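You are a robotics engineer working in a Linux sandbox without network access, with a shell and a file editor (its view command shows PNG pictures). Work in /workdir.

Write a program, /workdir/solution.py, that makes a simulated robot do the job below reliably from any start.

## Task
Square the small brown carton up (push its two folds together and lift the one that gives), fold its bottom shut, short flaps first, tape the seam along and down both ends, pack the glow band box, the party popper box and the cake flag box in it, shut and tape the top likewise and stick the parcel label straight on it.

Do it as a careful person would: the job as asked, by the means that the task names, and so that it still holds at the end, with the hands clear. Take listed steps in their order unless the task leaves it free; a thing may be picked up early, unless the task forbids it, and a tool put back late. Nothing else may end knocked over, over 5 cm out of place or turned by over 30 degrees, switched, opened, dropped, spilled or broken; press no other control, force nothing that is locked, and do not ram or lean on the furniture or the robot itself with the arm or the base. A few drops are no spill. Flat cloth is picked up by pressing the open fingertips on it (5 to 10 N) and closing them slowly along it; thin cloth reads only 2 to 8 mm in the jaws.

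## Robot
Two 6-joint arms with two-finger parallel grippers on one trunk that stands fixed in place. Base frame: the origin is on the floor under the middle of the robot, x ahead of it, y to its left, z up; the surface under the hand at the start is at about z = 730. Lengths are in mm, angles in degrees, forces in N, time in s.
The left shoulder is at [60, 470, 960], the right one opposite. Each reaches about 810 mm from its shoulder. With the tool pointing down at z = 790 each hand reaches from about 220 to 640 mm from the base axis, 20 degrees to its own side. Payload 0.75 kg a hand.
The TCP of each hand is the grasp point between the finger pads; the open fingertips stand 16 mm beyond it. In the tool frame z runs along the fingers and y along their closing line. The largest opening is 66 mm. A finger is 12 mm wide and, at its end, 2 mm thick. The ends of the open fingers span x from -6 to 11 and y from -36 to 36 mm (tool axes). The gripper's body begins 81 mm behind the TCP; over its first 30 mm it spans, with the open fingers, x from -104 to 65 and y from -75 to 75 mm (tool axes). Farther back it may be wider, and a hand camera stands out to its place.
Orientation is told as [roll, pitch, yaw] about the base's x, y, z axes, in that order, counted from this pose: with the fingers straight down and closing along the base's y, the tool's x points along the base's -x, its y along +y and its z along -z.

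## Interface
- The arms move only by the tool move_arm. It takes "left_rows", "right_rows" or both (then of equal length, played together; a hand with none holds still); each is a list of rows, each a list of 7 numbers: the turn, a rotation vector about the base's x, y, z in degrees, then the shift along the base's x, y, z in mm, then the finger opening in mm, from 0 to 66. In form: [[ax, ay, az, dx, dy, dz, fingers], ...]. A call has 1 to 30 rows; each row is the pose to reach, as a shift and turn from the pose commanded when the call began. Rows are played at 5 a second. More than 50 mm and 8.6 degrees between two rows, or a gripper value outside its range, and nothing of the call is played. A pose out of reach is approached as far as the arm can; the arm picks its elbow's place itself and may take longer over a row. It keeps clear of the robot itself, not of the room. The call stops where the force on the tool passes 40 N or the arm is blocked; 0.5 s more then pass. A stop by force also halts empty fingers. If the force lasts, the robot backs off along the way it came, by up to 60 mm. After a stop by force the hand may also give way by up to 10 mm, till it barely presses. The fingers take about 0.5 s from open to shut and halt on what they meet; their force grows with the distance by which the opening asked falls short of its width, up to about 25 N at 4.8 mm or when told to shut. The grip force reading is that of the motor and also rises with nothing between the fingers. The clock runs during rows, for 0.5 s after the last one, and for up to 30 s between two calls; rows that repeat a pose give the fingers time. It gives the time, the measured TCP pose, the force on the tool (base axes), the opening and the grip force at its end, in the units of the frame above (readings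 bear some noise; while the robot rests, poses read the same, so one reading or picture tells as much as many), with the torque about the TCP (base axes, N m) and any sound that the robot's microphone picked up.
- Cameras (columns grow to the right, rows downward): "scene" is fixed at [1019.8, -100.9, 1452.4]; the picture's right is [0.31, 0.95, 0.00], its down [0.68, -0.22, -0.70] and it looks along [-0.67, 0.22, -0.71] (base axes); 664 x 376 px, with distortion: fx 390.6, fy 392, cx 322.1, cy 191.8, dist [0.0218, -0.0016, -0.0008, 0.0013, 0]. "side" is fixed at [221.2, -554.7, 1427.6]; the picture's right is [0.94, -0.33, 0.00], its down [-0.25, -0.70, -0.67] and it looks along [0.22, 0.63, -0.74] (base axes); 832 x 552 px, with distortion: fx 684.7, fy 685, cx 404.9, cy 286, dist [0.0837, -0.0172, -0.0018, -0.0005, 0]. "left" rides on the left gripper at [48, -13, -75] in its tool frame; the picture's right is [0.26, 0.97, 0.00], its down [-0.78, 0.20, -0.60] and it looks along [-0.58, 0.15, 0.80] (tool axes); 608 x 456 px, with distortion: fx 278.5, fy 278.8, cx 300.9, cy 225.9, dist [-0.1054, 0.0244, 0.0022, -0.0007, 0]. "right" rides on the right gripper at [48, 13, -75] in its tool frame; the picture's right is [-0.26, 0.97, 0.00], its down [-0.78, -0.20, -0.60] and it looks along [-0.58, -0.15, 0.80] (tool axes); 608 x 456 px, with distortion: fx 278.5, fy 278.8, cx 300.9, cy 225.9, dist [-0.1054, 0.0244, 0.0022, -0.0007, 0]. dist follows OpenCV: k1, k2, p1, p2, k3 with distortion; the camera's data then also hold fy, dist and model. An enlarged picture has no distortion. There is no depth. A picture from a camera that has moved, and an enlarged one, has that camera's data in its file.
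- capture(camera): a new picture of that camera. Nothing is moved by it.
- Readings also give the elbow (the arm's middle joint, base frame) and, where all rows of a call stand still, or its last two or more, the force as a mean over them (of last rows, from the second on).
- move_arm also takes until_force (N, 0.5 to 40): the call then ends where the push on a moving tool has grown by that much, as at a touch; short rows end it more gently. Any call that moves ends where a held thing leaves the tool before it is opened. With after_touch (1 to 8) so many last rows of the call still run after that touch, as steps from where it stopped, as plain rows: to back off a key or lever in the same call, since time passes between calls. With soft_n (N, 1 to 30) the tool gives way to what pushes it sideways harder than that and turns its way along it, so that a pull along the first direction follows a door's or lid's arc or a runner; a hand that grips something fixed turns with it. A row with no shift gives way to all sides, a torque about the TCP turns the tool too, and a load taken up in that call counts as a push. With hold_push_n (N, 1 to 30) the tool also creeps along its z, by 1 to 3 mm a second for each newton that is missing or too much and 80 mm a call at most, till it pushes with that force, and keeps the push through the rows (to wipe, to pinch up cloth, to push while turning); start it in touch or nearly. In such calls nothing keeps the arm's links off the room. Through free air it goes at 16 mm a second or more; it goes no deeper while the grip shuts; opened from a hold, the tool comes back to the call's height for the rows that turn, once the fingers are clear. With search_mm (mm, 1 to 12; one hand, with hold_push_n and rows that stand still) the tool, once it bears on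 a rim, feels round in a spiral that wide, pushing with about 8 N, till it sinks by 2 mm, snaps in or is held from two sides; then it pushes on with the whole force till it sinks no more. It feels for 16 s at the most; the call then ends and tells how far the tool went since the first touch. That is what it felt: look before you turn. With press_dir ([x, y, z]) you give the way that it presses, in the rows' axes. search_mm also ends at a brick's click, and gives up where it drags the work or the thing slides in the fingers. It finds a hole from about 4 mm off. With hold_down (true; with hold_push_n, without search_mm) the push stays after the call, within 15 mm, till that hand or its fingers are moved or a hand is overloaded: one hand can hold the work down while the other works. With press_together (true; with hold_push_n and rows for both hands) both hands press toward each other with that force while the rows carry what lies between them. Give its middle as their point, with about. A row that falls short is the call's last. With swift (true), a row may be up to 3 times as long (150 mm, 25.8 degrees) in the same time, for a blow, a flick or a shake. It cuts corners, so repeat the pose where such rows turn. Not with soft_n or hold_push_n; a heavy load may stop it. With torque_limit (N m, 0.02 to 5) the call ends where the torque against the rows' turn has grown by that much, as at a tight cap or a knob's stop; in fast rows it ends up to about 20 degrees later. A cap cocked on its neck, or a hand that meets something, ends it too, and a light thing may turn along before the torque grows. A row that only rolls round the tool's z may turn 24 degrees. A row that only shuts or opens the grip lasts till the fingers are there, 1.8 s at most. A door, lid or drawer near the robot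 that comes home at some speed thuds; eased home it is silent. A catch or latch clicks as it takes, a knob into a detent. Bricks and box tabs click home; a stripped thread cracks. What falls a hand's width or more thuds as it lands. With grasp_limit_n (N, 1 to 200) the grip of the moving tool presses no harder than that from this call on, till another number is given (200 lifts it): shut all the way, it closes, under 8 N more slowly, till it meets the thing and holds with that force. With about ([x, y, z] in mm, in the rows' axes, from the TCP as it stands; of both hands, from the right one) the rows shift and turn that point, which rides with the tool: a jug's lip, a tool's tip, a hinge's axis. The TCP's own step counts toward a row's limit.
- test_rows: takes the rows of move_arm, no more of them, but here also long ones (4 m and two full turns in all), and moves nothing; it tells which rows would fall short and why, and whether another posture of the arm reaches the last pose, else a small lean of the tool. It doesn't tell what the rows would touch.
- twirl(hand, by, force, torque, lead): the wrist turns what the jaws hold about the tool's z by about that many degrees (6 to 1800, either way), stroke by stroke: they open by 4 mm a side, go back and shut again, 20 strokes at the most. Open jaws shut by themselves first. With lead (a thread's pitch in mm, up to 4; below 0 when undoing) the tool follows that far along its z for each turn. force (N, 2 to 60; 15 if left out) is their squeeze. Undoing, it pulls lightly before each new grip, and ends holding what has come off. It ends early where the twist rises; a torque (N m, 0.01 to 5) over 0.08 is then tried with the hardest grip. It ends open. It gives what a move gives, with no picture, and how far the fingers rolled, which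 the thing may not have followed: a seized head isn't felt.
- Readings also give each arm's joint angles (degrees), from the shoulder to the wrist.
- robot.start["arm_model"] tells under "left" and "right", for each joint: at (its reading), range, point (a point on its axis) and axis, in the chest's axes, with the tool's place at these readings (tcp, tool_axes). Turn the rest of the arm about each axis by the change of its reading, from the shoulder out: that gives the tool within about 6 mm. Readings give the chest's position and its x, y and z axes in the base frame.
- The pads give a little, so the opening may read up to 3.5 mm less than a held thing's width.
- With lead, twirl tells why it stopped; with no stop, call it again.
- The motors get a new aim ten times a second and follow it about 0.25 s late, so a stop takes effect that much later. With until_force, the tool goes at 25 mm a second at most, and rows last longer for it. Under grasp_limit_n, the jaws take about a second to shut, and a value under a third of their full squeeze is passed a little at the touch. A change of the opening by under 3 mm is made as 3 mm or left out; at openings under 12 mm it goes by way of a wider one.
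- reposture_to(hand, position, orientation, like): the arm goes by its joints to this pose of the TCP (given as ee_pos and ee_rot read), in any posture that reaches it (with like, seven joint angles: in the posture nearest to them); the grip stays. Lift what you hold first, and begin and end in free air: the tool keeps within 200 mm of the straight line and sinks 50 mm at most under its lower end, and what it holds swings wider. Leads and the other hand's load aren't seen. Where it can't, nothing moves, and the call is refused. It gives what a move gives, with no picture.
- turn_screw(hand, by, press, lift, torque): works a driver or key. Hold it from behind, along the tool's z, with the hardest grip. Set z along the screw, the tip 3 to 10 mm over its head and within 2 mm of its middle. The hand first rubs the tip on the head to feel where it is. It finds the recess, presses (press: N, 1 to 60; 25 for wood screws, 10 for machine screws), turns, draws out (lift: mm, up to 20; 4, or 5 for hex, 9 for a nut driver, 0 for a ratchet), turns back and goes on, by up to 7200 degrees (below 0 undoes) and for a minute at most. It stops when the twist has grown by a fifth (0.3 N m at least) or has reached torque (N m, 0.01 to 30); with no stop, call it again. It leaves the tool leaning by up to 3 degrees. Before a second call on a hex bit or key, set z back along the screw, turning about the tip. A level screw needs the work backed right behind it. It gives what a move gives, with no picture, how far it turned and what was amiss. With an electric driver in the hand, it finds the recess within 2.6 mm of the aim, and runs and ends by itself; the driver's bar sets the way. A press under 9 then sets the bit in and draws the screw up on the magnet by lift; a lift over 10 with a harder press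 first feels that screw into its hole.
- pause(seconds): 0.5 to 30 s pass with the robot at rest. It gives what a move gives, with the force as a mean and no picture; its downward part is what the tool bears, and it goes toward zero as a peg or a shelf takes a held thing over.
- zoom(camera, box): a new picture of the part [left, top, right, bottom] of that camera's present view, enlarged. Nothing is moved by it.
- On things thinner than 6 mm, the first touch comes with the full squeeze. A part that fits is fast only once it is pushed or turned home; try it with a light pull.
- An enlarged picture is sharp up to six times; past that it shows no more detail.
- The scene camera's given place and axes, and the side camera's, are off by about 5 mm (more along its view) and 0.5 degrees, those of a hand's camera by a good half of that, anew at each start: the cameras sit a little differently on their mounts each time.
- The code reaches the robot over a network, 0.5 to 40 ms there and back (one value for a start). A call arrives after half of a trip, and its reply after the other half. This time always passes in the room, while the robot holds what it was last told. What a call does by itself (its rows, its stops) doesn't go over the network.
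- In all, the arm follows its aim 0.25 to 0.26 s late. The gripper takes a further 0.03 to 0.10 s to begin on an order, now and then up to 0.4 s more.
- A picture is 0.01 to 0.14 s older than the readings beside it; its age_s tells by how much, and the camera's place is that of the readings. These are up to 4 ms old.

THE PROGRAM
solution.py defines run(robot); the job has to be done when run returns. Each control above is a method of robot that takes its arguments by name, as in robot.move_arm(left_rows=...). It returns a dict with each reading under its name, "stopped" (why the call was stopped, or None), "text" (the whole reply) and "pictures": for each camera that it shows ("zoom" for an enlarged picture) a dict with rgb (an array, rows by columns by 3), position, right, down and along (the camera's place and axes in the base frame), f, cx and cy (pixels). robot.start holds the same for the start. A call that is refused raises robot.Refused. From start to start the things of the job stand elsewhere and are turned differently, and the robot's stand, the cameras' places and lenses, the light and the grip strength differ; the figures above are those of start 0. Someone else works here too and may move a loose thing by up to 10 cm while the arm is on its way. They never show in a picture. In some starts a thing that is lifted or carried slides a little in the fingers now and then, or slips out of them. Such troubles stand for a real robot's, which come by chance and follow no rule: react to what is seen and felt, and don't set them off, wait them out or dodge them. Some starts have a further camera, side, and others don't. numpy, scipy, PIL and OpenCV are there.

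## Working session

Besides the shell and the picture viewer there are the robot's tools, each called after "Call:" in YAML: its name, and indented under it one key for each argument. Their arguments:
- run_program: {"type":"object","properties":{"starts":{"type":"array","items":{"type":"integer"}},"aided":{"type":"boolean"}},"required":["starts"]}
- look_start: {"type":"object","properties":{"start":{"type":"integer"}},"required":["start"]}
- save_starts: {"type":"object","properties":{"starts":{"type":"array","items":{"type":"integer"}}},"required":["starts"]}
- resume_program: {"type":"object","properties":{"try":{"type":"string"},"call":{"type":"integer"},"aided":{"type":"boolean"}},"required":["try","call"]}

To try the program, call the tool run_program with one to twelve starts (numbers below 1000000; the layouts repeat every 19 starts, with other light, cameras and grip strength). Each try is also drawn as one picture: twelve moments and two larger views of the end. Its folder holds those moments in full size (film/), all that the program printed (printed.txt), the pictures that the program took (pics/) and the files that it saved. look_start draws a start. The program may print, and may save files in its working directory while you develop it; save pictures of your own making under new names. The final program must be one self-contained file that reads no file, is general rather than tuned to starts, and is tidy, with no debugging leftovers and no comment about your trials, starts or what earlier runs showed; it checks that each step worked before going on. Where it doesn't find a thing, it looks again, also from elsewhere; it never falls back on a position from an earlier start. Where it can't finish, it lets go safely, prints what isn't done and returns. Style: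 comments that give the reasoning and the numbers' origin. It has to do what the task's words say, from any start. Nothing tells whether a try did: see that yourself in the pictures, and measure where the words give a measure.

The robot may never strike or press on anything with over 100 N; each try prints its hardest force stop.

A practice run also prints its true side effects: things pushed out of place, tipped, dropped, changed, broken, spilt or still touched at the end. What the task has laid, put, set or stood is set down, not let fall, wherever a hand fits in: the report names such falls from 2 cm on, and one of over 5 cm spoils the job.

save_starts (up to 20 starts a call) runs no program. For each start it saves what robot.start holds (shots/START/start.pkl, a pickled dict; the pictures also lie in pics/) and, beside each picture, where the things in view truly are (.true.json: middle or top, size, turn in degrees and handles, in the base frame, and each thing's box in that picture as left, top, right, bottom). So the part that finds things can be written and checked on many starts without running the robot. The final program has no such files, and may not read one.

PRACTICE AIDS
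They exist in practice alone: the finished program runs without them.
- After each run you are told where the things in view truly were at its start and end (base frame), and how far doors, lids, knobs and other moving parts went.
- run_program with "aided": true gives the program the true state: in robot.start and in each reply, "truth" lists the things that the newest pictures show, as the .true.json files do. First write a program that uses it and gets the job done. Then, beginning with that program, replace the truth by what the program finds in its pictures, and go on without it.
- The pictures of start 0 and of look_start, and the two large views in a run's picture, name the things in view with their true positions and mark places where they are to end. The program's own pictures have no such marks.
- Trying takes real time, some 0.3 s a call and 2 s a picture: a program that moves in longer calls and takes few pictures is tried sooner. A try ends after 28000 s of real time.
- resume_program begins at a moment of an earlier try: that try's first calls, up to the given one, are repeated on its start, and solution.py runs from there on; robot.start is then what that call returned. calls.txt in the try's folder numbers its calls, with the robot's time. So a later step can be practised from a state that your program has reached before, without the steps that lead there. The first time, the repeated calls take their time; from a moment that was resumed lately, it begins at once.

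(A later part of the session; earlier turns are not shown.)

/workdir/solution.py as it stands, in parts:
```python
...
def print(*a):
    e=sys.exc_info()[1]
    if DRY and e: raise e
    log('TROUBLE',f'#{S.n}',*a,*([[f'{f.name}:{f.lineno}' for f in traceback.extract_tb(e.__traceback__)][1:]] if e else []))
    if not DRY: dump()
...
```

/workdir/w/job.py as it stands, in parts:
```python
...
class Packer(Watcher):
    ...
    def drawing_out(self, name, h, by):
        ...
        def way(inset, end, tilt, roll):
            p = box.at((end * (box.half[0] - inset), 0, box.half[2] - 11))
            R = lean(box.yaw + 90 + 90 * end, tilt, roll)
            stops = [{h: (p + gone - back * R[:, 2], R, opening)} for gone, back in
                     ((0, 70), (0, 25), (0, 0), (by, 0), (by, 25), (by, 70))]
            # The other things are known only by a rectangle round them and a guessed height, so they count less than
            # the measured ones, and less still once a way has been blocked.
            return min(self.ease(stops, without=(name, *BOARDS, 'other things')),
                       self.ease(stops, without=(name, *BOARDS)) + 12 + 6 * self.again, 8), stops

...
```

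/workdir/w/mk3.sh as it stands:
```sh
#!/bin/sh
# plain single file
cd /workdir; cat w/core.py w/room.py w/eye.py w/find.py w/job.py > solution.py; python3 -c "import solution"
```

Call:
run_program:
  starts: [30,29,21,26,25]
  aided: true

```text
start 30: the program ran to its end; ended at 225 s after 127 calls; force stops 1, the hardest at 40 N; side effects: none; picture: runs/102_start30/film.png
truly, at the start (base frame, mm): small brown carton middle [395.0, 79.0, 732.0], turned -78.0 degrees; glow band box middle [411.0, -374.0, 757.0], turned 0.0 degrees; small brown carton inside top [351.0, 70.0, 808.0], turned -78.0 degrees; party popper box middle [422.0, 317.0, 760.0], turned -86.0 degrees; cake flag box middle [338.0, 311.0, 755.0], turned -86.0 degrees; parcel label middle [537.0, 325.0, 814.0], turned -86.0 degrees; small brown carton back bottom flap middle [338.0, -86.0, 741.0], turned to 0.0 degrees (shut 90.0, open 0.0); small brown carton back wall middle [425.0, -68.0, 741.0], turned to 178.0 degrees (shut 90.0, open 0.0); small brown carton left wall middle [388.0, 113.0, 738.0], turned to 2.0 degrees (shut 90.0, open 0.0); small brown carton front bottom flap middle [308.0, 61.0, 732.0], turned to 0.0 degrees (shut 90.0, open 0.0); small brown carton left bottom flap middle [304.0, 96.0, 738.0], turned to 0.0 degrees (shut 90.0, open 0.0); order board middle [462.0, 320.0, 734.0], turned -86.0 degrees; small brown carton back top flap middle [512.0, -50.0, 741.0], turned to 0.0 degrees (shut 90.0, open 0.0); small brown carton left top flap middle [471.0, 131.0, 738.0], turned to 0.0 degrees (shut 90.0, open 0.0); label feeder middle [563.0, 326.0, 776.0], turned -86.0 degrees; small brown carton front top flap middle [482.0, 97.0,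 732.0], turned to 0.0 degrees (shut 90.0, open 0.0)
truly, at the end (base frame, mm): small brown carton middle [395.0, 79.0, 732.0], turned -78.0 degrees; glow band box middle [404.0, -395.0, 757.0], turned 0.0 degrees; small brown carton inside top [351.0, 70.0, 808.0], turned -78.0 degrees; party popper box middle [456.0, 269.0, 760.0], turned -87.0 degrees; cake flag box middle [339.0, 311.0, 755.0], turned -86.0 degrees; parcel label middle [541.0, 323.0, 814.0], turned -85.0 degrees; tape gun board middle [471.0, -464.0, 734.0], turned -90.0 degrees; order board middle [464.0, 319.0, 734.0], turned -86.0 degrees; red tape gun middle [469.0, -494.0, 768.0], turned 0.0 degrees; small brown carton left top flap middle [471.0, 131.0, 738.0], turned to 0.0 degrees (shut 90.0, open 0.0); label feeder middle [567.0, 325.0, 776.0], turned -85.0 degrees; small brown carton left wall middle [388.0, 113.0, 738.0], turned to 2.0 degrees (shut 90.0, open 0.0); small brown carton front top flap middle [482.0, 97.0, 732.0], turned to 0.0 degrees (shut 90.0, open 0.0); small brown carton left bottom flap middle [304.0, 96.0, 738.0], turned to 0.0 degrees (shut 90.0, open 0.0); small brown carton front bottom flap middle [308.0, 61.0, 732.0], turned to 0.0 degrees (shut 90.0, open 0.0); small brown carton back top flap middle [512.0, -50.0, 741.0], turned to 0.0 degrees (shut 90.0, open 0.0)
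truly, parts that move: small brown carton back bottom flap turns from 90 (shut) to 0 (open) degrees: 0 at the start, 0 to 0 on the way, 0 at the end; small brown carton back wall turns from 90 (shut) to 0 (open) degrees: 178 at the start, 178 to 178 on the way, 178 at the end; small brown carton left wall turns from 90 (shut) to 0 (open) degrees: 2 at the start, 2 to 2 on the way, 2 at the end; small brown carton front bottom flap turns from 90 (shut) to 0 (open) degrees: 0 at the start, 0 to 0 on the way, 0 at the end; small brown carton left bottom flap turns from 90 (shut) to 0 (open) degrees: 0 at the start, 0 to 0 on the way, 0 at the end; small brown carton back top flap turns from 90 (shut) to 0 (open) degrees: 0 at the start, 0 to 0 on the way, 0 at the end; small brown carton left top flap turns from 90 (shut) to 0 (open) degrees: 0 at the start, 0 to 0 on the way, 0 at the end; small brown carton front top flap turns from 90 (shut) to 0 (open) degrees: 0 at the start, 0 to 0 on the way, 0 at the end

start 29: the program ran to its end; ended at 205 s after 117 calls; force stops 1, the hardest at 40 N; side effects: none; picture: runs/102_start29/film.png
truly, at the start (base frame, mm): small brown carton middle [347.0, 59.0, 732.0], turned -102.0 degrees; glow band box middle [312.0, -261.0, 757.0], turned -11.0 degrees; small brown carton inside top [303.0, 68.0, 808.0], turned -102.0 degrees; party popper box middle [320.0, 323.0, 760.0], turned -86.0 degrees; cake flag box middle [236.0, 317.0, 755.0], turned -86.0 degrees; parcel label middle [435.0, 331.0, 814.0], turned -86.0 degrees; small brown carton back wall middle [317.0, -88.0, 741.0], turned to 178.0 degrees (shut 90.0, open 0.0); small brown carton back top flap middle [404.0, -106.0,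 741.0], turned to 0.0 degrees (shut 90.0, open 0.0); small brown carton left wall middle [354.0, 94.0, 738.0], turned to 2.0 degrees (shut 90.0, open 0.0); small brown carton front top flap middle [434.0, 41.0, 732.0], turned to 0.0 degrees (shut 90.0, open 0.0); small brown carton left top flap middle [437.0, 77.0, 738.0], turned to 0.0 degrees (shut 90.0, open 0.0); small brown carton back bottom flap middle [230.0, -70.0, 741.0], turned to 0.0 degrees (shut 90.0, open 0.0); small brown carton front bottom flap middle [260.0, 77.0, 732.0], turned to 0.0 degrees (shut 90.0, open 0.0); small brown carton left bottom flap middle [271.0, 111.0, 738.0], turned to 0.0 degrees (shut 90.0, open 0.0); label feeder middle [461.0, 332.0, 776.0], turned -86.0 degrees; order board middle [360.0, 326.0, 734.0], turned -86.0 degrees
truly, at the end (base frame, mm): small brown carton middle [347.0, 59.0, 732.0], turned -102.0 degrees; glow band box middle [313.0, -261.0, 757.0], turned -11.0 degrees; small brown carton inside top [303.0, 68.0, 808.0], turned -102.0 degrees; party popper box middle [344.0, 281.0, 760.0], turned -88.0 degrees; cake flag box middle [237.0, 317.0, 755.0], turned -86.0 degrees; parcel label middle [438.0, 330.0, 814.0], turned -87.0 degrees; order board middle [362.0, 325.0, 734.0], turned -86.0 degrees; tape gun board middle [354.0, -360.0, 734.0], turned -101.0 degrees; red tape gun middle [347.0, -389.0, 768.0], turned -11.0 degrees; label feeder middle [464.0, 331.0, 776.0], turned -87.0 degrees; small brown carton right wall middle [310.0, -122.0, 734.0], turned to 2.0 degrees (shut 90.0, open 0.0); small brown carton right top flap middle [393.0, -139.0, 734.0], turned to -0.0 degrees (shut 90.0, open 0.0); small brown carton left wall middle [354.0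, 94.0, 738.0], turned to 2.0 degrees (shut 90.0, open 0.0); small brown carton left bottom flap middle [271.0, 111.0, 738.0], turned to 0.0 degrees (shut 90.0, open 0.0); small brown carton back wall middle [317.0, -88.0, 741.0], turned to 178.0 degrees (shut 90.0, open 0.0); small brown carton back top flap middle [404.0, -106.0, 741.0], turned to 0.0 degrees (shut 90.0, open 0.0)
truly, parts that move: small brown carton back wall turns from 90 (shut) to 0 (open) degrees: 178 at the start, 178 to 178 on the way, 178 at the end; small brown carton back top flap turns from 90 (shut) to 0 (open) degrees: 0 at the start, 0 to 0 on the way, 0 at the end; small brown carton left wall turns from 90 (shut) to 0 (open) degrees: 2 at the start, 2 to 2 on the way, 2 at the end; small brown carton front top flap turns from 90 (shut) to 0 (open) degrees: 0 at the start, 0 to 0 on the way, 0 at the end; small brown carton left top flap turns from 90 (shut) to 0 (open) degrees: 0 at the start, 0 to 0 on the way, 0 at the end; small brown carton back bottom flap turns from 90 (shut) to 0 (open) degrees: 0 at the start, 0 to 0 on the way, 0 at the end; small brown carton front bottom flap turns from 90 (shut) to 0 (open) degrees: 0 at the start, 0 to 0 on the way, 0 at the end; small brown carton left bottom flap turns from 90 (shut) to 0 (open) degrees: 0 at the start, 0 to 0 on the way, 0 at the end

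start 21: the program ran to its end; ended at 198 s after 106 calls; force stops 0; side effects: none; picture: runs/102_start21/film.png
truly, at the start (base frame, mm): small brown carton middle [414.0, 101.0, 732.0], turned -99.0 degrees; glow band box middle [548.0, -313.0, 757.0], turned -98.0 degrees; small brown carton inside top [370.0, 107.0, 808.0], turned -99.0 degrees; party popper box middle [390.0, 376.0, 760.0], turned -92.0 degrees; cake flag box middle [305.0, 378.0, 755.0], turned -92.0 degrees; parcel label middle [505.0, 373.0, 814.0], turned -92.0 degrees; small brown carton back bottom flap middle [304.0, -34.0, 741.0], turned to 0.0 degrees (shut 90.0, open 0.0); small brown carton back wall middle [391.0, -48.0, 741.0], turned to 178.0 degrees (shut 90.0, open 0.0); small brown carton front bottom flap middle [326.0, 114.0, 732.0], turned to 0.0 degrees (shut 90.0, open 0.0); small brown carton left bottom flap middle [336.0, 148.0, 738.0], turned to 0.0 degrees (shut 90.0, open 0.0); small brown carton left wall middle [420.0, 135.0, 738.0], turned to 2.0 degrees (shut 90.0, open 0.0); small brown carton back top flap middle [479.0, -61.0, 741.0], turned to 0.0 degrees (shut 90.0, open 0.0); small brown carton front top flap middle [502.0, 87.0, 732.0], turned to 0.0 degrees (shut 90.0, open 0.0); small brown carton left top flap middle [504.0, 122.0, 738.0], turned to 0.0 degrees (shut 90.0, open 0.0); order board middle [430.0, 375.0, 734.0], turned -92.0 degrees; label feeder middle [531.0, 372.0, 776.0], turned -92.0 degrees
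truly, at the end (base frame, mm): small brown carton middle [414.0, 101.0, 732.0], turned -99.0 degrees; glow band box middle [550.0, -312.0, 757.0], turned -98.0 degrees; small brown carton inside top [370.0, 107.0, 808.0], turned -99.0 degrees; party popper box middle [410.0, 332.0, 760.0], turned -90.0 degrees; cake flag box middle [305.0, 379.0, 755.0], turned -92.0 degrees; parcel label middle [505.0, 373.0, 814.0], turned -92.0 degrees; order board middle [430.0, 375.0, 734.0], turned -92.0 degrees; tape gun board middle [451.0, -359.0, 734.0], turned 172.0 degrees; red tape gun middle [422.0, -354.0, 768.0], turned -98.0 degrees; label feeder middle [531.0, 373.0, 776.0], turned -92.0 degrees; small brown carton left wall middle [420.0, 135.0, 738.0], turned to 2.0 degrees (shut 90.0, open 0.0); small brown carton left bottom flap middle [336.0, 148.0, 738.0], turned to 0.0 degrees (shut 90.0, open 0.0); small brown carton left top flap middle [504.0, 122.0, 738.0], turned to 0.0 degrees (shut 90.0, open 0.0); small brown carton front bottom flap middle [326.0, 114.0, 732.0], turned to 0.0 degrees (shut 90.0, open 0.0); small brown carton front top flap middle [502.0, 87.0, 732.0], turned to 0.0 degrees (shut 90.0, open 0.0); small brown carton back top flap middle [479.0, -61.0, 741.0], turned to 0.0 degrees (shut 90.0, open 0.0)
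truly, parts that move: small brown carton back bottom flap turns from 90 (shut) to 0 (open) degrees: 0 at the start, 0 to 0 on the way, 0 at the end; small brown carton back wall turns from 90 (shut) to 0 (open) degrees: 178 at the start, 178 to 178 on the way, 178 at the end; small brown carton front bottom flap turns from 90 (shut) to 0 (open) degrees: 0 at the start, 0 to 0 on the way, 0 at the end; small brown carton left bottom flap turns from 90 (shut) to 0 (open) degrees: 0 at the start, 0 to 0 on the way, 0 at the end; small brown carton left wall turns from 90 (shut) to 0 (open) degrees: 2 at the start, 2 to 2 on the way, 2 at the end; small brown carton back top flap turns from 90 (shut) to 0 (open) degrees: 0 at the start, 0 to 0 on the way, 0 at the end; small brown carton front top flap turns from 90 (shut) to 0 (open) degrees: 0 at the start, 0 to 0 on the way, 0 at the end; small brown carton left top flap turns from 90 (shut) to 0 (open) degrees: 0 at the start, 0 to 0 on the way, 0 at the end

start 26: the program ran to its end; ended at 191 s after 111 calls; force stops 0; side effects: none; picture: runs/102_start26/film.png
truly, at the start (base frame, mm): small brown carton middle [380.0, 105.0, 732.0], turned -90.0 degrees; glow band box middle [350.0, -225.0, 757.0], turned 0.0 degrees; small brown carton inside top [335.0, 105.0, 808.0], turned -90.0 degrees; party popper box middle [360.0, 335.0, 760.0], turned -90.0 degrees; cake flag box middle [275.0, 335.0, 755.0], turned -90.0 degrees; parcel label middle [475.0, 335.0, 814.0], turned -90.0 degrees; order board middle [400.0, 335.0, 734.0], turned -90.0 degrees; label feeder middle [501.0, 335.0, 776.0], turned -90.0 degrees; small brown carton back bottom flap middle [291.0, -45.0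, 741.0], turned to 0.0 degrees (shut 90.0, open 0.0); small brown carton back wall middle [380.0, -45.0, 741.0], turned to 178.0 degrees (shut 90.0, open 0.0); small brown carton right bottom flap middle [295.0, -80.0, 734.0], turned to -0.0 degrees (shut 90.0, open 0.0); small brown carton left wall middle [380.0, 140.0, 738.0], turned to 2.0 degrees (shut 90.0, open 0.0); small brown carton left bottom flap middle [295.0, 140.0, 738.0], turned to 0.0 degrees (shut 90.0, open 0.0); small brown carton front bottom flap middle [291.0, 105.0, 732.0], turned to 0.0 degrees (shut 90.0, open 0.0); yellow birthday t-shirt middle [350.0, 619.0, 758.0], its own corners (two of the hem, then the upper outer ends) [[287.0, 637.0, 732.0], [316.0, 550.0, 732.0], [346.0, 523.0, 731.0], [306.0, 701.0, 731.0]], the middle of its top edge [450.0, 598.0, 732.0], 20% lying open; small brown carton left top flap middle [465.0, 140.0, 738.0], turned to 0.0 degrees (shut 90.0, open 0.0)
truly, at the end (base frame, mm): small brown carton middle [380.0, 105.0, 732.0], turned -90.0 degrees; glow band box middle [351.0, -226.0, 757.0], turned 0.0 degrees; small brown carton inside top [335.0, 105.0, 808.0], turned -90.0 degrees; party popper box middle [377.0, 292.0, 760.0], turned -90.0 degrees; cake flag box middle [275.0, 335.0, 755.0], turned -90.0 degrees; parcel label middle [475.0, 335.0, 814.0], turned -90.0 degrees; order board middle [400.0, 335.0, 734.0], turned -90.0 degrees; tape gun board middle [410.0, -315.0, 734.0], turned -90.0 degrees; red tape gun middle [408.0, -345.0, 768.0], turned 0.0 degrees; label feeder middle [501.0, 335.0, 776.0], turned -90.0 degrees; small brown carton left wall middle [380.0, 140.0, 738.0], turned to 2.0 degrees (shut 90.0, open 0.0); small brown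 carton right wall middle [380.0, -80.0, 734.0], turned to 2.0 degrees (shut 90.0, open 0.0); small brown carton left bottom flap middle [295.0, 140.0, 738.0], turned to 0.0 degrees (shut 90.0, open 0.0); small brown carton right bottom flap middle [295.0, -80.0, 734.0], turned to -0.0 degrees (shut 90.0, open 0.0); small brown carton left top flap middle [465.0, 140.0, 738.0], turned to 0.0 degrees (shut 90.0, open 0.0); small brown carton back wall middle [380.0, -45.0, 741.0], turned to 178.0 degrees (shut 90.0, open 0.0)
truly, parts that move: small brown carton back bottom flap turns from 90 (shut) to 0 (open) degrees: 0 at the start, 0 to 0 on the way, 0 at the end; small brown carton back wall turns from 90 (shut) to 0 (open) degrees: 178 at the start, 178 to 178 on the way, 178 at the end; small brown carton right bottom flap turns from 90 (shut) to 0 (open) degrees: -0 at the start, -0 to -0 on the way, -0 at the end; small brown carton left wall turns from 90 (shut) to 0 (open) degrees: 2 at the start, 2 to 2 on the way, 2 at the end; small brown carton left bottom flap turns from 90 (shut) to 0 (open) degrees: 0 at the start, 0 to 0 on the way, 0 at the end; small brown carton front bottom flap turns from 90 (shut) to 0 (open) degrees: 0 at the start, 0 to 0 on the way, 0 at the end; small brown carton left top flap turns from 90 (shut) to 0 (open) degrees: 0 at the start, 0 to 0 on the way, 0 at the end; small brown carton front top flap turns from 90 (shut) to 0 (open) degrees: 0 at the start, 0 to 0 on the way, 0 at the end

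start 25: the program ran to its end; ended at 177 s after 102 calls; force stops 0; side effects: none; picture: runs/102_start25/film.png
truly, at the start (base frame, mm): small brown carton middle [344.0, 94.0, 732.0], turned -84.0 degrees; glow band box middle [448.0, -300.0, 757.0], turned -82.0 degrees; small brown carton inside top [300.0, 89.0, 808.0], turned -84.0 degrees; party popper box middle [474.0, 324.0, 760.0], turned 90.0 degrees; cake flag box middle [559.0, 325.0, 755.0], turned 90.0 degrees; parcel label middle [359.0, 324.0, 814.0], turned 90.0 degrees; label feeder middle [333.0, 324.0, 776.0], turned 90.0 degrees; small brown carton back wall middle [361.0, -55.0, 741.0], turned to 178.0 degrees (shut 90.0, open 0.0); small brown carton back bottom flap middle [273.0, -65.0, 741.0], turned to 0.0 degrees (shut 90.0, open 0.0); small brown carton back top flap middle [449.0, -45.0, 741.0], turned to 0.0 degrees (shut 90.0, open 0.0); small brown carton right top flap middle [449.0, -80.0, 734.0], turned to -0.0 degrees (shut 90.0, open 0.0); order board middle [434.0, 324.0, 734.0], turned 90.0 degrees; small brown carton left wall middle [340.0, 129.0, 738.0], turned to 2.0 degrees (shut 90.0, open 0.0); small brown carton left top flap middle [425.0, 139.0, 738.0], turned to 0.0 degrees (shut 90.0, open 0.0); small brown carton front bottom flap middle [256.0, 84.0, 732.0], turned to 0.0 degrees (shut 90.0, open 0.0); small brown carton front top flap middle [432.0, 104.0, 732.0], turned to 0.0 degrees (shut 90.0, open 0.0)
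truly, at the end (base frame, mm): small brown carton middle [344.0, 94.0, 732.0], turned -84.0 degrees; glow band box middle [447.0, -302.0, 757.0], turned -83.0 degrees; small brown carton inside top [300.0, 89.0, 808.0], turned -84.0 degrees; party popper box middle [480.0, 336.0, 760.0], turned 91.0 degrees; cake flag box middle [559.0, 325.0, 755.0], turned 90.0 degrees; parcel label middle [359.0, 324.0, 814.0], turned 90.0 degrees; order board middle [434.0, 324.0, 734.0], turned 90.0 degrees; tape gun board middle [367.0, -371.0, 734.0], turned -172.0 degrees; red tape gun middle [337.0, -374.0, 768.0], turned -82.0 degrees; label feeder middle [333.0, 324.0, 776.0], turned 90.0 degrees; small brown carton left top flap middle [425.0, 139.0, 738.0], turned to 0.0 degrees (shut 90.0, open 0.0); small brown carton front top flap middle [432.0, 104.0, 732.0], turned to 0.0 degrees (shut 90.0, open 0.0); small brown carton right top flap middle [449.0, -80.0, 734.0], turned to -0.0 degrees (shut 90.0, open 0.0); small brown carton right wall middle [365.0, -90.0, 734.0], turned to 2.0 degrees (shut 90.0, open 0.0); small brown carton left wall middle [340.0, 129.0, 738.0], turned to 2.0 degrees (shut 90.0, open 0.0); small brown carton back top flap middle [449.0, -45.0, 741.0], turned to 0.0 degrees (shut 90.0, open 0.0)
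truly, parts that move: small brown carton back wall turns from 90 (shut) to 0 (open) degrees: 178 at the start, 178 to 178 on the way, 178 at the end; small brown carton back bottom flap turns from 90 (shut) to 0 (open) degrees: 0 at the start, 0 to 0 on the way, 0 at the end; small brown carton back top flap turns from 90 (shut) to 0 (open) degrees: 0 at the start, 0 to 0 on the way, 0 at the end; small brown carton right top flap turns from 90 (shut) to 0 (open) degrees: -0 at the start, -0 to -0 on the way, -0 at the end; small brown carton left wall turns from 90 (shut) to 0 (open) degrees: 2 at the start, 2 to 2 on the way, 2 at the end; small brown carton left top flap turns from 90 (shut) to 0 (open) degrees: 0 at the start, 0 to 0 on the way, 0 at the end; small brown carton front bottom flap turns from 90 (shut) to 0 (open) degrees: 0 at the start, 0 to 0 on the way, 0 at the end; small brown carton front top flap turns from 90 (shut) to 0 (open) degrees: 0 at the start, 0 to 0 on the way, 0 at the end
```

```bash
cd /workdir; for n in 30 29 21 26 25; do echo "== $n"; sed -n '/== 1/,/== 2/p' runs/102_start$n/log.txt | cut -c1-130; done; grep -n "draw_out" -B1 -A1 runs/102_start30/trace.txt | cut -c1-150 | sed -n 8,24p; grep -n "draw_out" -B1 -A1 runs/102_start29/trace.txt | cut -c1-150 | sed -n 8,24p
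```

```text
== 30
== 1 popper at call 45, 151s 277 MB
#48 party popper box v27 [420.2,317,760] yaw 93.8 r0.84 | true [422,317,760] yaw -86.0 
   awkward [-8,-41,0] room 4
   draw [-8,-41,0] tilt 20 room 4
#56   moved party popper box [423.0, 317.0, 760.0] [462.0, 311.0, 762.0] -85.0
#61 party popper box v28 [460.4,310.6,760] yaw 94.7 r0.63 | true [463,310,760] yaw -85.0 
   draw [-40,12,0] tilt 35 room -3
#66 STOPPED stopped in row 4 (left hand): the force on the tool passed its limit at 40 N (the readings
TROUBLE #66 Trouble with popper: stopped in row 4 (left hand): the force on the tool passed its limit at 40 N (the readings are fr
#70 jump left
#72 party popper box v29 [462,310.9,760] yaw 93.8 r0.61 | true [464,310,760] yaw -86.0 
   awkward [-8,-41,0] room 4
#75 party popper box v30 [461.7,310.8,760] yaw 93.6 r0.63 | true [464,310,760] yaw -86.0 
   draw [-40,12,0] tilt 65 room -19
#82   moved party popper box [464.0, 310.0, 760.0] [455.0, 271.0, 760.0] -86.0
#86 party popper box v31 [453.5,270.8,760] yaw 93.5 r0.78 | true [456,271,760] yaw -86.0 
   picked 51.0
== 2 glow at call 99, 290s 277 MB
== 29
== 1 popper at call 45, 143s 276 MB
#48 party popper box v27 [326.3,323,760] yaw 93.4 r0.79 | true [320,323,760] yaw -86.0 
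   awkward [-2,-46,0] room 0
   draw [-2,-46,0] tilt 45 room -7
#55   moved party popper box [321.0, 323.0, 760.0] [363.0, 324.0, 761.0] -88.0
#59 party popper box v28 [370.5,323.6,760] yaw 92.3 r0.59 | true [364,324,760] yaw -87.0 
   draw [-40,24,0] tilt 35 room -4
#64 STOPPED stopped in row 4 (left hand): the force on the tool passed its limit at 40 N (the readings
TROUBLE #64 Trouble with popper: stopped in row 4 (left hand): the force on the tool passed its limit at 40 N (the readings are fr
#68 jump left
#70 party popper box v29 [370.5,323.2,760] yaw 92.5 r0.59 | true [365,323,760] yaw -87.0 
   awkward [-2,-46,0] room -8
#73 party popper box v30 [370.4,323.4,760] yaw 92.3 r0.57 | true [365,323,760] yaw -87.0 
   draw [-40,24,0] tilt 57 room -17
#80   moved party popper box [365.0, 323.0, 760.0] [344.0, 282.0, 762.0] -88.0
#84 party popper box v31 [349.8,281.8,760] yaw 91.3 r0.75 | true [344,282,760] yaw -88.0 
   picked 51.1
== 2 glow at call 97, 267s 279 MB
== 21
== 1 popper at call 45, 150s 278 MB
#48 party popper box v27 [395.6,371.3,760] yaw 88.0 r0.84 | true [390,376,760] yaw -92.0 
   awkward [-3,-45,0] room 4
   draw [-3,-45,0] tilt 45 room 4
#56   moved party popper box [391.0, 376.0, 760.0] [435.0, 372.0, 760.0] -91.0
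#61 party popper box v28 [441.1,365.9,760] yaw 88.7 r0.60 | true [435,372,760] yaw -91.0 
   draw [-40,24,0] tilt 35 room 1
#69   moved party popper box [436.0, 373.0, 760.0] [410.0, 334.0, 760.0] -89.0
#74 party popper box v29 [415.3,328.9,760] yaw 90.5 r0.79 | true [410,334,760] yaw -89.0 
   picked 51.0
== 2 glow at call 87, 224s 278 MB
== 26
== 1 popper at call 45, 149s 280 MB
#48 party popper box v27 [353.6,333.4,760] yaw 90.6 r0.75 | true [360,335,760] yaw -90.0 
   awkward [-3,-40,0] room 5
   draw [-3,-40,0] tilt 45 room -6
#55   moved party popper box [360.0, 335.0, 760.0] [398.0, 332.0, 760.0] -90.0
#59 party popper box v28 [392.1,330.2,760] yaw 90.8 r0.58 | true [398,332,760] yaw -90.0 
   draw [-40,24,0] tilt 57 room -7
#66   moved party popper box [398.0, 331.0, 760.0] [376.0, 292.0, 760.0] -90.0
#70 party popper box v29 [370.2,290.7,760] yaw 90.7 r0.72 | true [377,292,760] yaw -90.0 
   picked 50.7
== 2 glow at call 83, 210s 280 MB
== 25
== 1 popper at call 45, 151s 275 MB
#48 party popper box v27 [464.8,326.1,760] yaw 90.5 r0.76 | true [474,324,760] yaw 90.0 
   awkward [10,43,0] room 8
   draw [10,43,0] tilt 50 room 10
#55   moved party popper box [474.0, 324.0, 760.0] [433.0, 336.0, 760.0] 91.0
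#59 party popper box v28 [423.4,337.6,760] yaw 91.2 r0.62 | true [433,336,760] yaw 91.0 
   draw [0,-48,0] tilt 50 room 8
#66   moved party popper box [433.0, 336.0, 760.0] [478.0, 336.0, 760.0] 91.0
#70 party popper box v29 [469.5,338,760] yaw 91.3 r0.75 | true [479,336,760] yaw 91.0 
   picked 51.0
== 2 glow at call 83, 212s 276 MB
26:#57 draw_out:2189 l p=[468,232,835] e=[0.9,-1.4,-0.7] F=[-0,2,-6] w=61.7 
27-#59 travel:642 l p=[471,371,965] e=[0.3,-0.8,0.2] F=[12,-4,-0] w=65.7 
--
29-#62 travel:642 l p=[453,406,828] e=[0.6,0.7,0.4] F=[2,-1,4] w=61.7 
30:#63 draw_out:2184 l p=[455,381,791] e=[0.1,0.9,0.2] F=[-3,0,3] w=61.7 
31-#64 settle:392 l p=[456,380,791] e=[1.3,0.2,0.1] F=[3,1,4] w=61.7 
32-#65 settle:392 l p=[454,379,790] e=[-0.4,-0.6,-0.4] F=[-1,1,4] w=61.7 
33:#66 draw_out:2186 l p=[457,375,780] e=[0,0,0] F=[-6,3,6] w=59.6 
34-#67 let_go:1645 r p=[432,-231,1123] e=[1,0.3,8.2] F=[-9,-3,-6] w=65.9 
--
40-#76 travel:642 l p=[455,430,800] e=[1.3,0.8,0.2] F=[2,1,2] w=61.7 
41:#77 draw_out:2184 l p=[458,391,780] e=[1.5,2.3,-0.5] F=[2,2,3] w=61.7 
42-#78 settle:392 l p=[458,388,781] e=[0.8,-0.7,0.3] F=[2,1,2] w=61.7 
43-#79 settle:392 l p=[456,388,779] e=[-1.1,0,-1.8] F=[3,3,2] w=61.7 
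44:#80 draw_out:2186 l p=[457,366,770] e=[-0.9,0,-0.2] F=[3,1,2] w=61.7 
45:#81 draw_out:2187 l p=[457,364,769] e=[-1,-1.2,-0.6] F=[1,1,6] w=51.0 
46:#82 draw_out:2188 l p=[449,325,770] e=[-0.2,0.2,-0.4] F=[-8,1,6] w=51.0 
26:#56 draw_out:2189 l p=[366,430,819] e=[0.5,1.7,-1] F=[-0,-1,-7] w=61.7 
27-#57 travel:642 l p=[382,383,966] e=[0.8,-0.5,0.8] F=[2,-0,-6] w=65.7 
--
29-#60 travel:642 l p=[369,420,828] e=[1.9,1.1,0.6] F=[1,0,4] w=61.7 
30:#61 draw_out:2184 l p=[369,394,792] e=[0.8,0.7,1.8] F=[2,1,5] w=61.7 
31-#62 settle:392 l p=[369,392,790] e=[0.9,-1.2,-0.9] F=[2,0,4] w=61.7 
32-#63 settle:392 l p=[367,394,790] e=[-0.8,0.7,-0.4] F=[-0,-0,5] w=61.7 
33:#64 draw_out:2186 l p=[369,388,774] e=[0,0,0] F=[-1,1,-0] w=61.1 
34-#65 let_go:1645 r p=[433,-230,1122] e=[1,0.1,7.5] F=[-10,-4,-7] w=66.0 
--
40-#74 travel:642 l p=[367,439,808] e=[1.6,2.2,-0.5] F=[2,0,4] w=62.0 
41:#75 draw_out:2184 l p=[369,401,784] e=[1.5,1.6,0.9] F=[3,2,4] w=62.0 
42-#76 settle:392 l p=[367,398,782] e=[-0.6,-1.2,-1.6] F=[0,-0,4] w=62.0 
43-#77 settle:392 l p=[368,400,783] e=[1,1.1,-0.6] F=[3,2,4] w=62.0 
44:#78 draw_out:2186 l p=[369,381,770] e=[0.9,2.5,0] F=[-0,6,6] w=61.7 
45:#79 draw_out:2187 l p=[368,379,769] e=[0.3,0.5,-0.9] F=[0,2,6] w=51.1 
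46:#80 draw_out:2188 l p=[347,337,771] e=[1.4,0,0.9] F=[-3,-0,4] w=51.1 
```

```bash
cd /workdir && sed -i 's/+ 12 + 6 \* self.again, 8), stops/+ 18 + 6 * self.again, 8), stops/' w/job.py && w/mk3.sh && awk 'length>120' solution.py; python3 -c "
import ast;ast.parse(open('solution.py').read())"; python3 -m pyflakes solution.py 2>&1 | head; diff w/bak/solution_tidy.py solution.py; grep -n -i "open(\|truth\|trial\|start [0-9]\|earlier run\|debug" solution.py; cp solution.py w/bak/solution_103.py; python3 -c "print([n%19 for n in range(1000,1019)])"
```

```text
python3.13: No module named pyflakes
433c433
<         return [self.part((5.2, 0, -.5), (107.5, 120, 74)), self.label(), self.part((-54, 0, 33), (10, 120, 9))]
---
>         return [self.part((5.2, 0, -.5), (107.5, 120, 74)), self.label(), self.part((-54, 0, 33), (10, 100, 9))]
2168,2169c2168,2170
<         def way(end, tilt, roll):
<             p, R = box.at((end * (box.half[0] - 5), 0, box.half[2] - 11)), lean(box.yaw + 90 + 90 * end, tilt, roll)
---
>         def way(inset, end, tilt, roll):
>             p = box.at((end * (box.half[0] - inset), 0, box.half[2] - 11))
>             R = lean(box.yaw + 90 + 90 * end, tilt, roll)
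2172c2173,2176
<             return min(self.ease(stops, without=(name, *BOARDS)), 8), stops
---
>             # The other things are known only by a rectangle round them and a guessed height, so they count less than
>             # the measured ones, and less still once a way has been blocked.
>             return min(self.ease(stops, without=(name, *BOARDS, 'other things')),
>                        self.ease(stops, without=(name, *BOARDS)) + 18 + 6 * self.again, 8), stops
2174c2178
<         options = itertools.starmap(way, itertools.product((1, -1), (50, 35, 65, 20), (0, 180)))
---
>         options = itertools.starmap(way, itertools.product((5, 0), (1, -1), (50, 45, 57, 65, 35, 20), (0, 180)))
1524:    by that angle. hold is where they bear on the end walls. The hands start 45 degrees back, to share out the quarter
1705:            self.push_open(self.best_squaring([self.carton]), height)
1736:    def push_open(self, plan, height):
[12, 13, 14, 15, 16, 17, 18, 0, 1, 2, 3, 4, 5, 6, 7, 8, 9, 10, 11]
```

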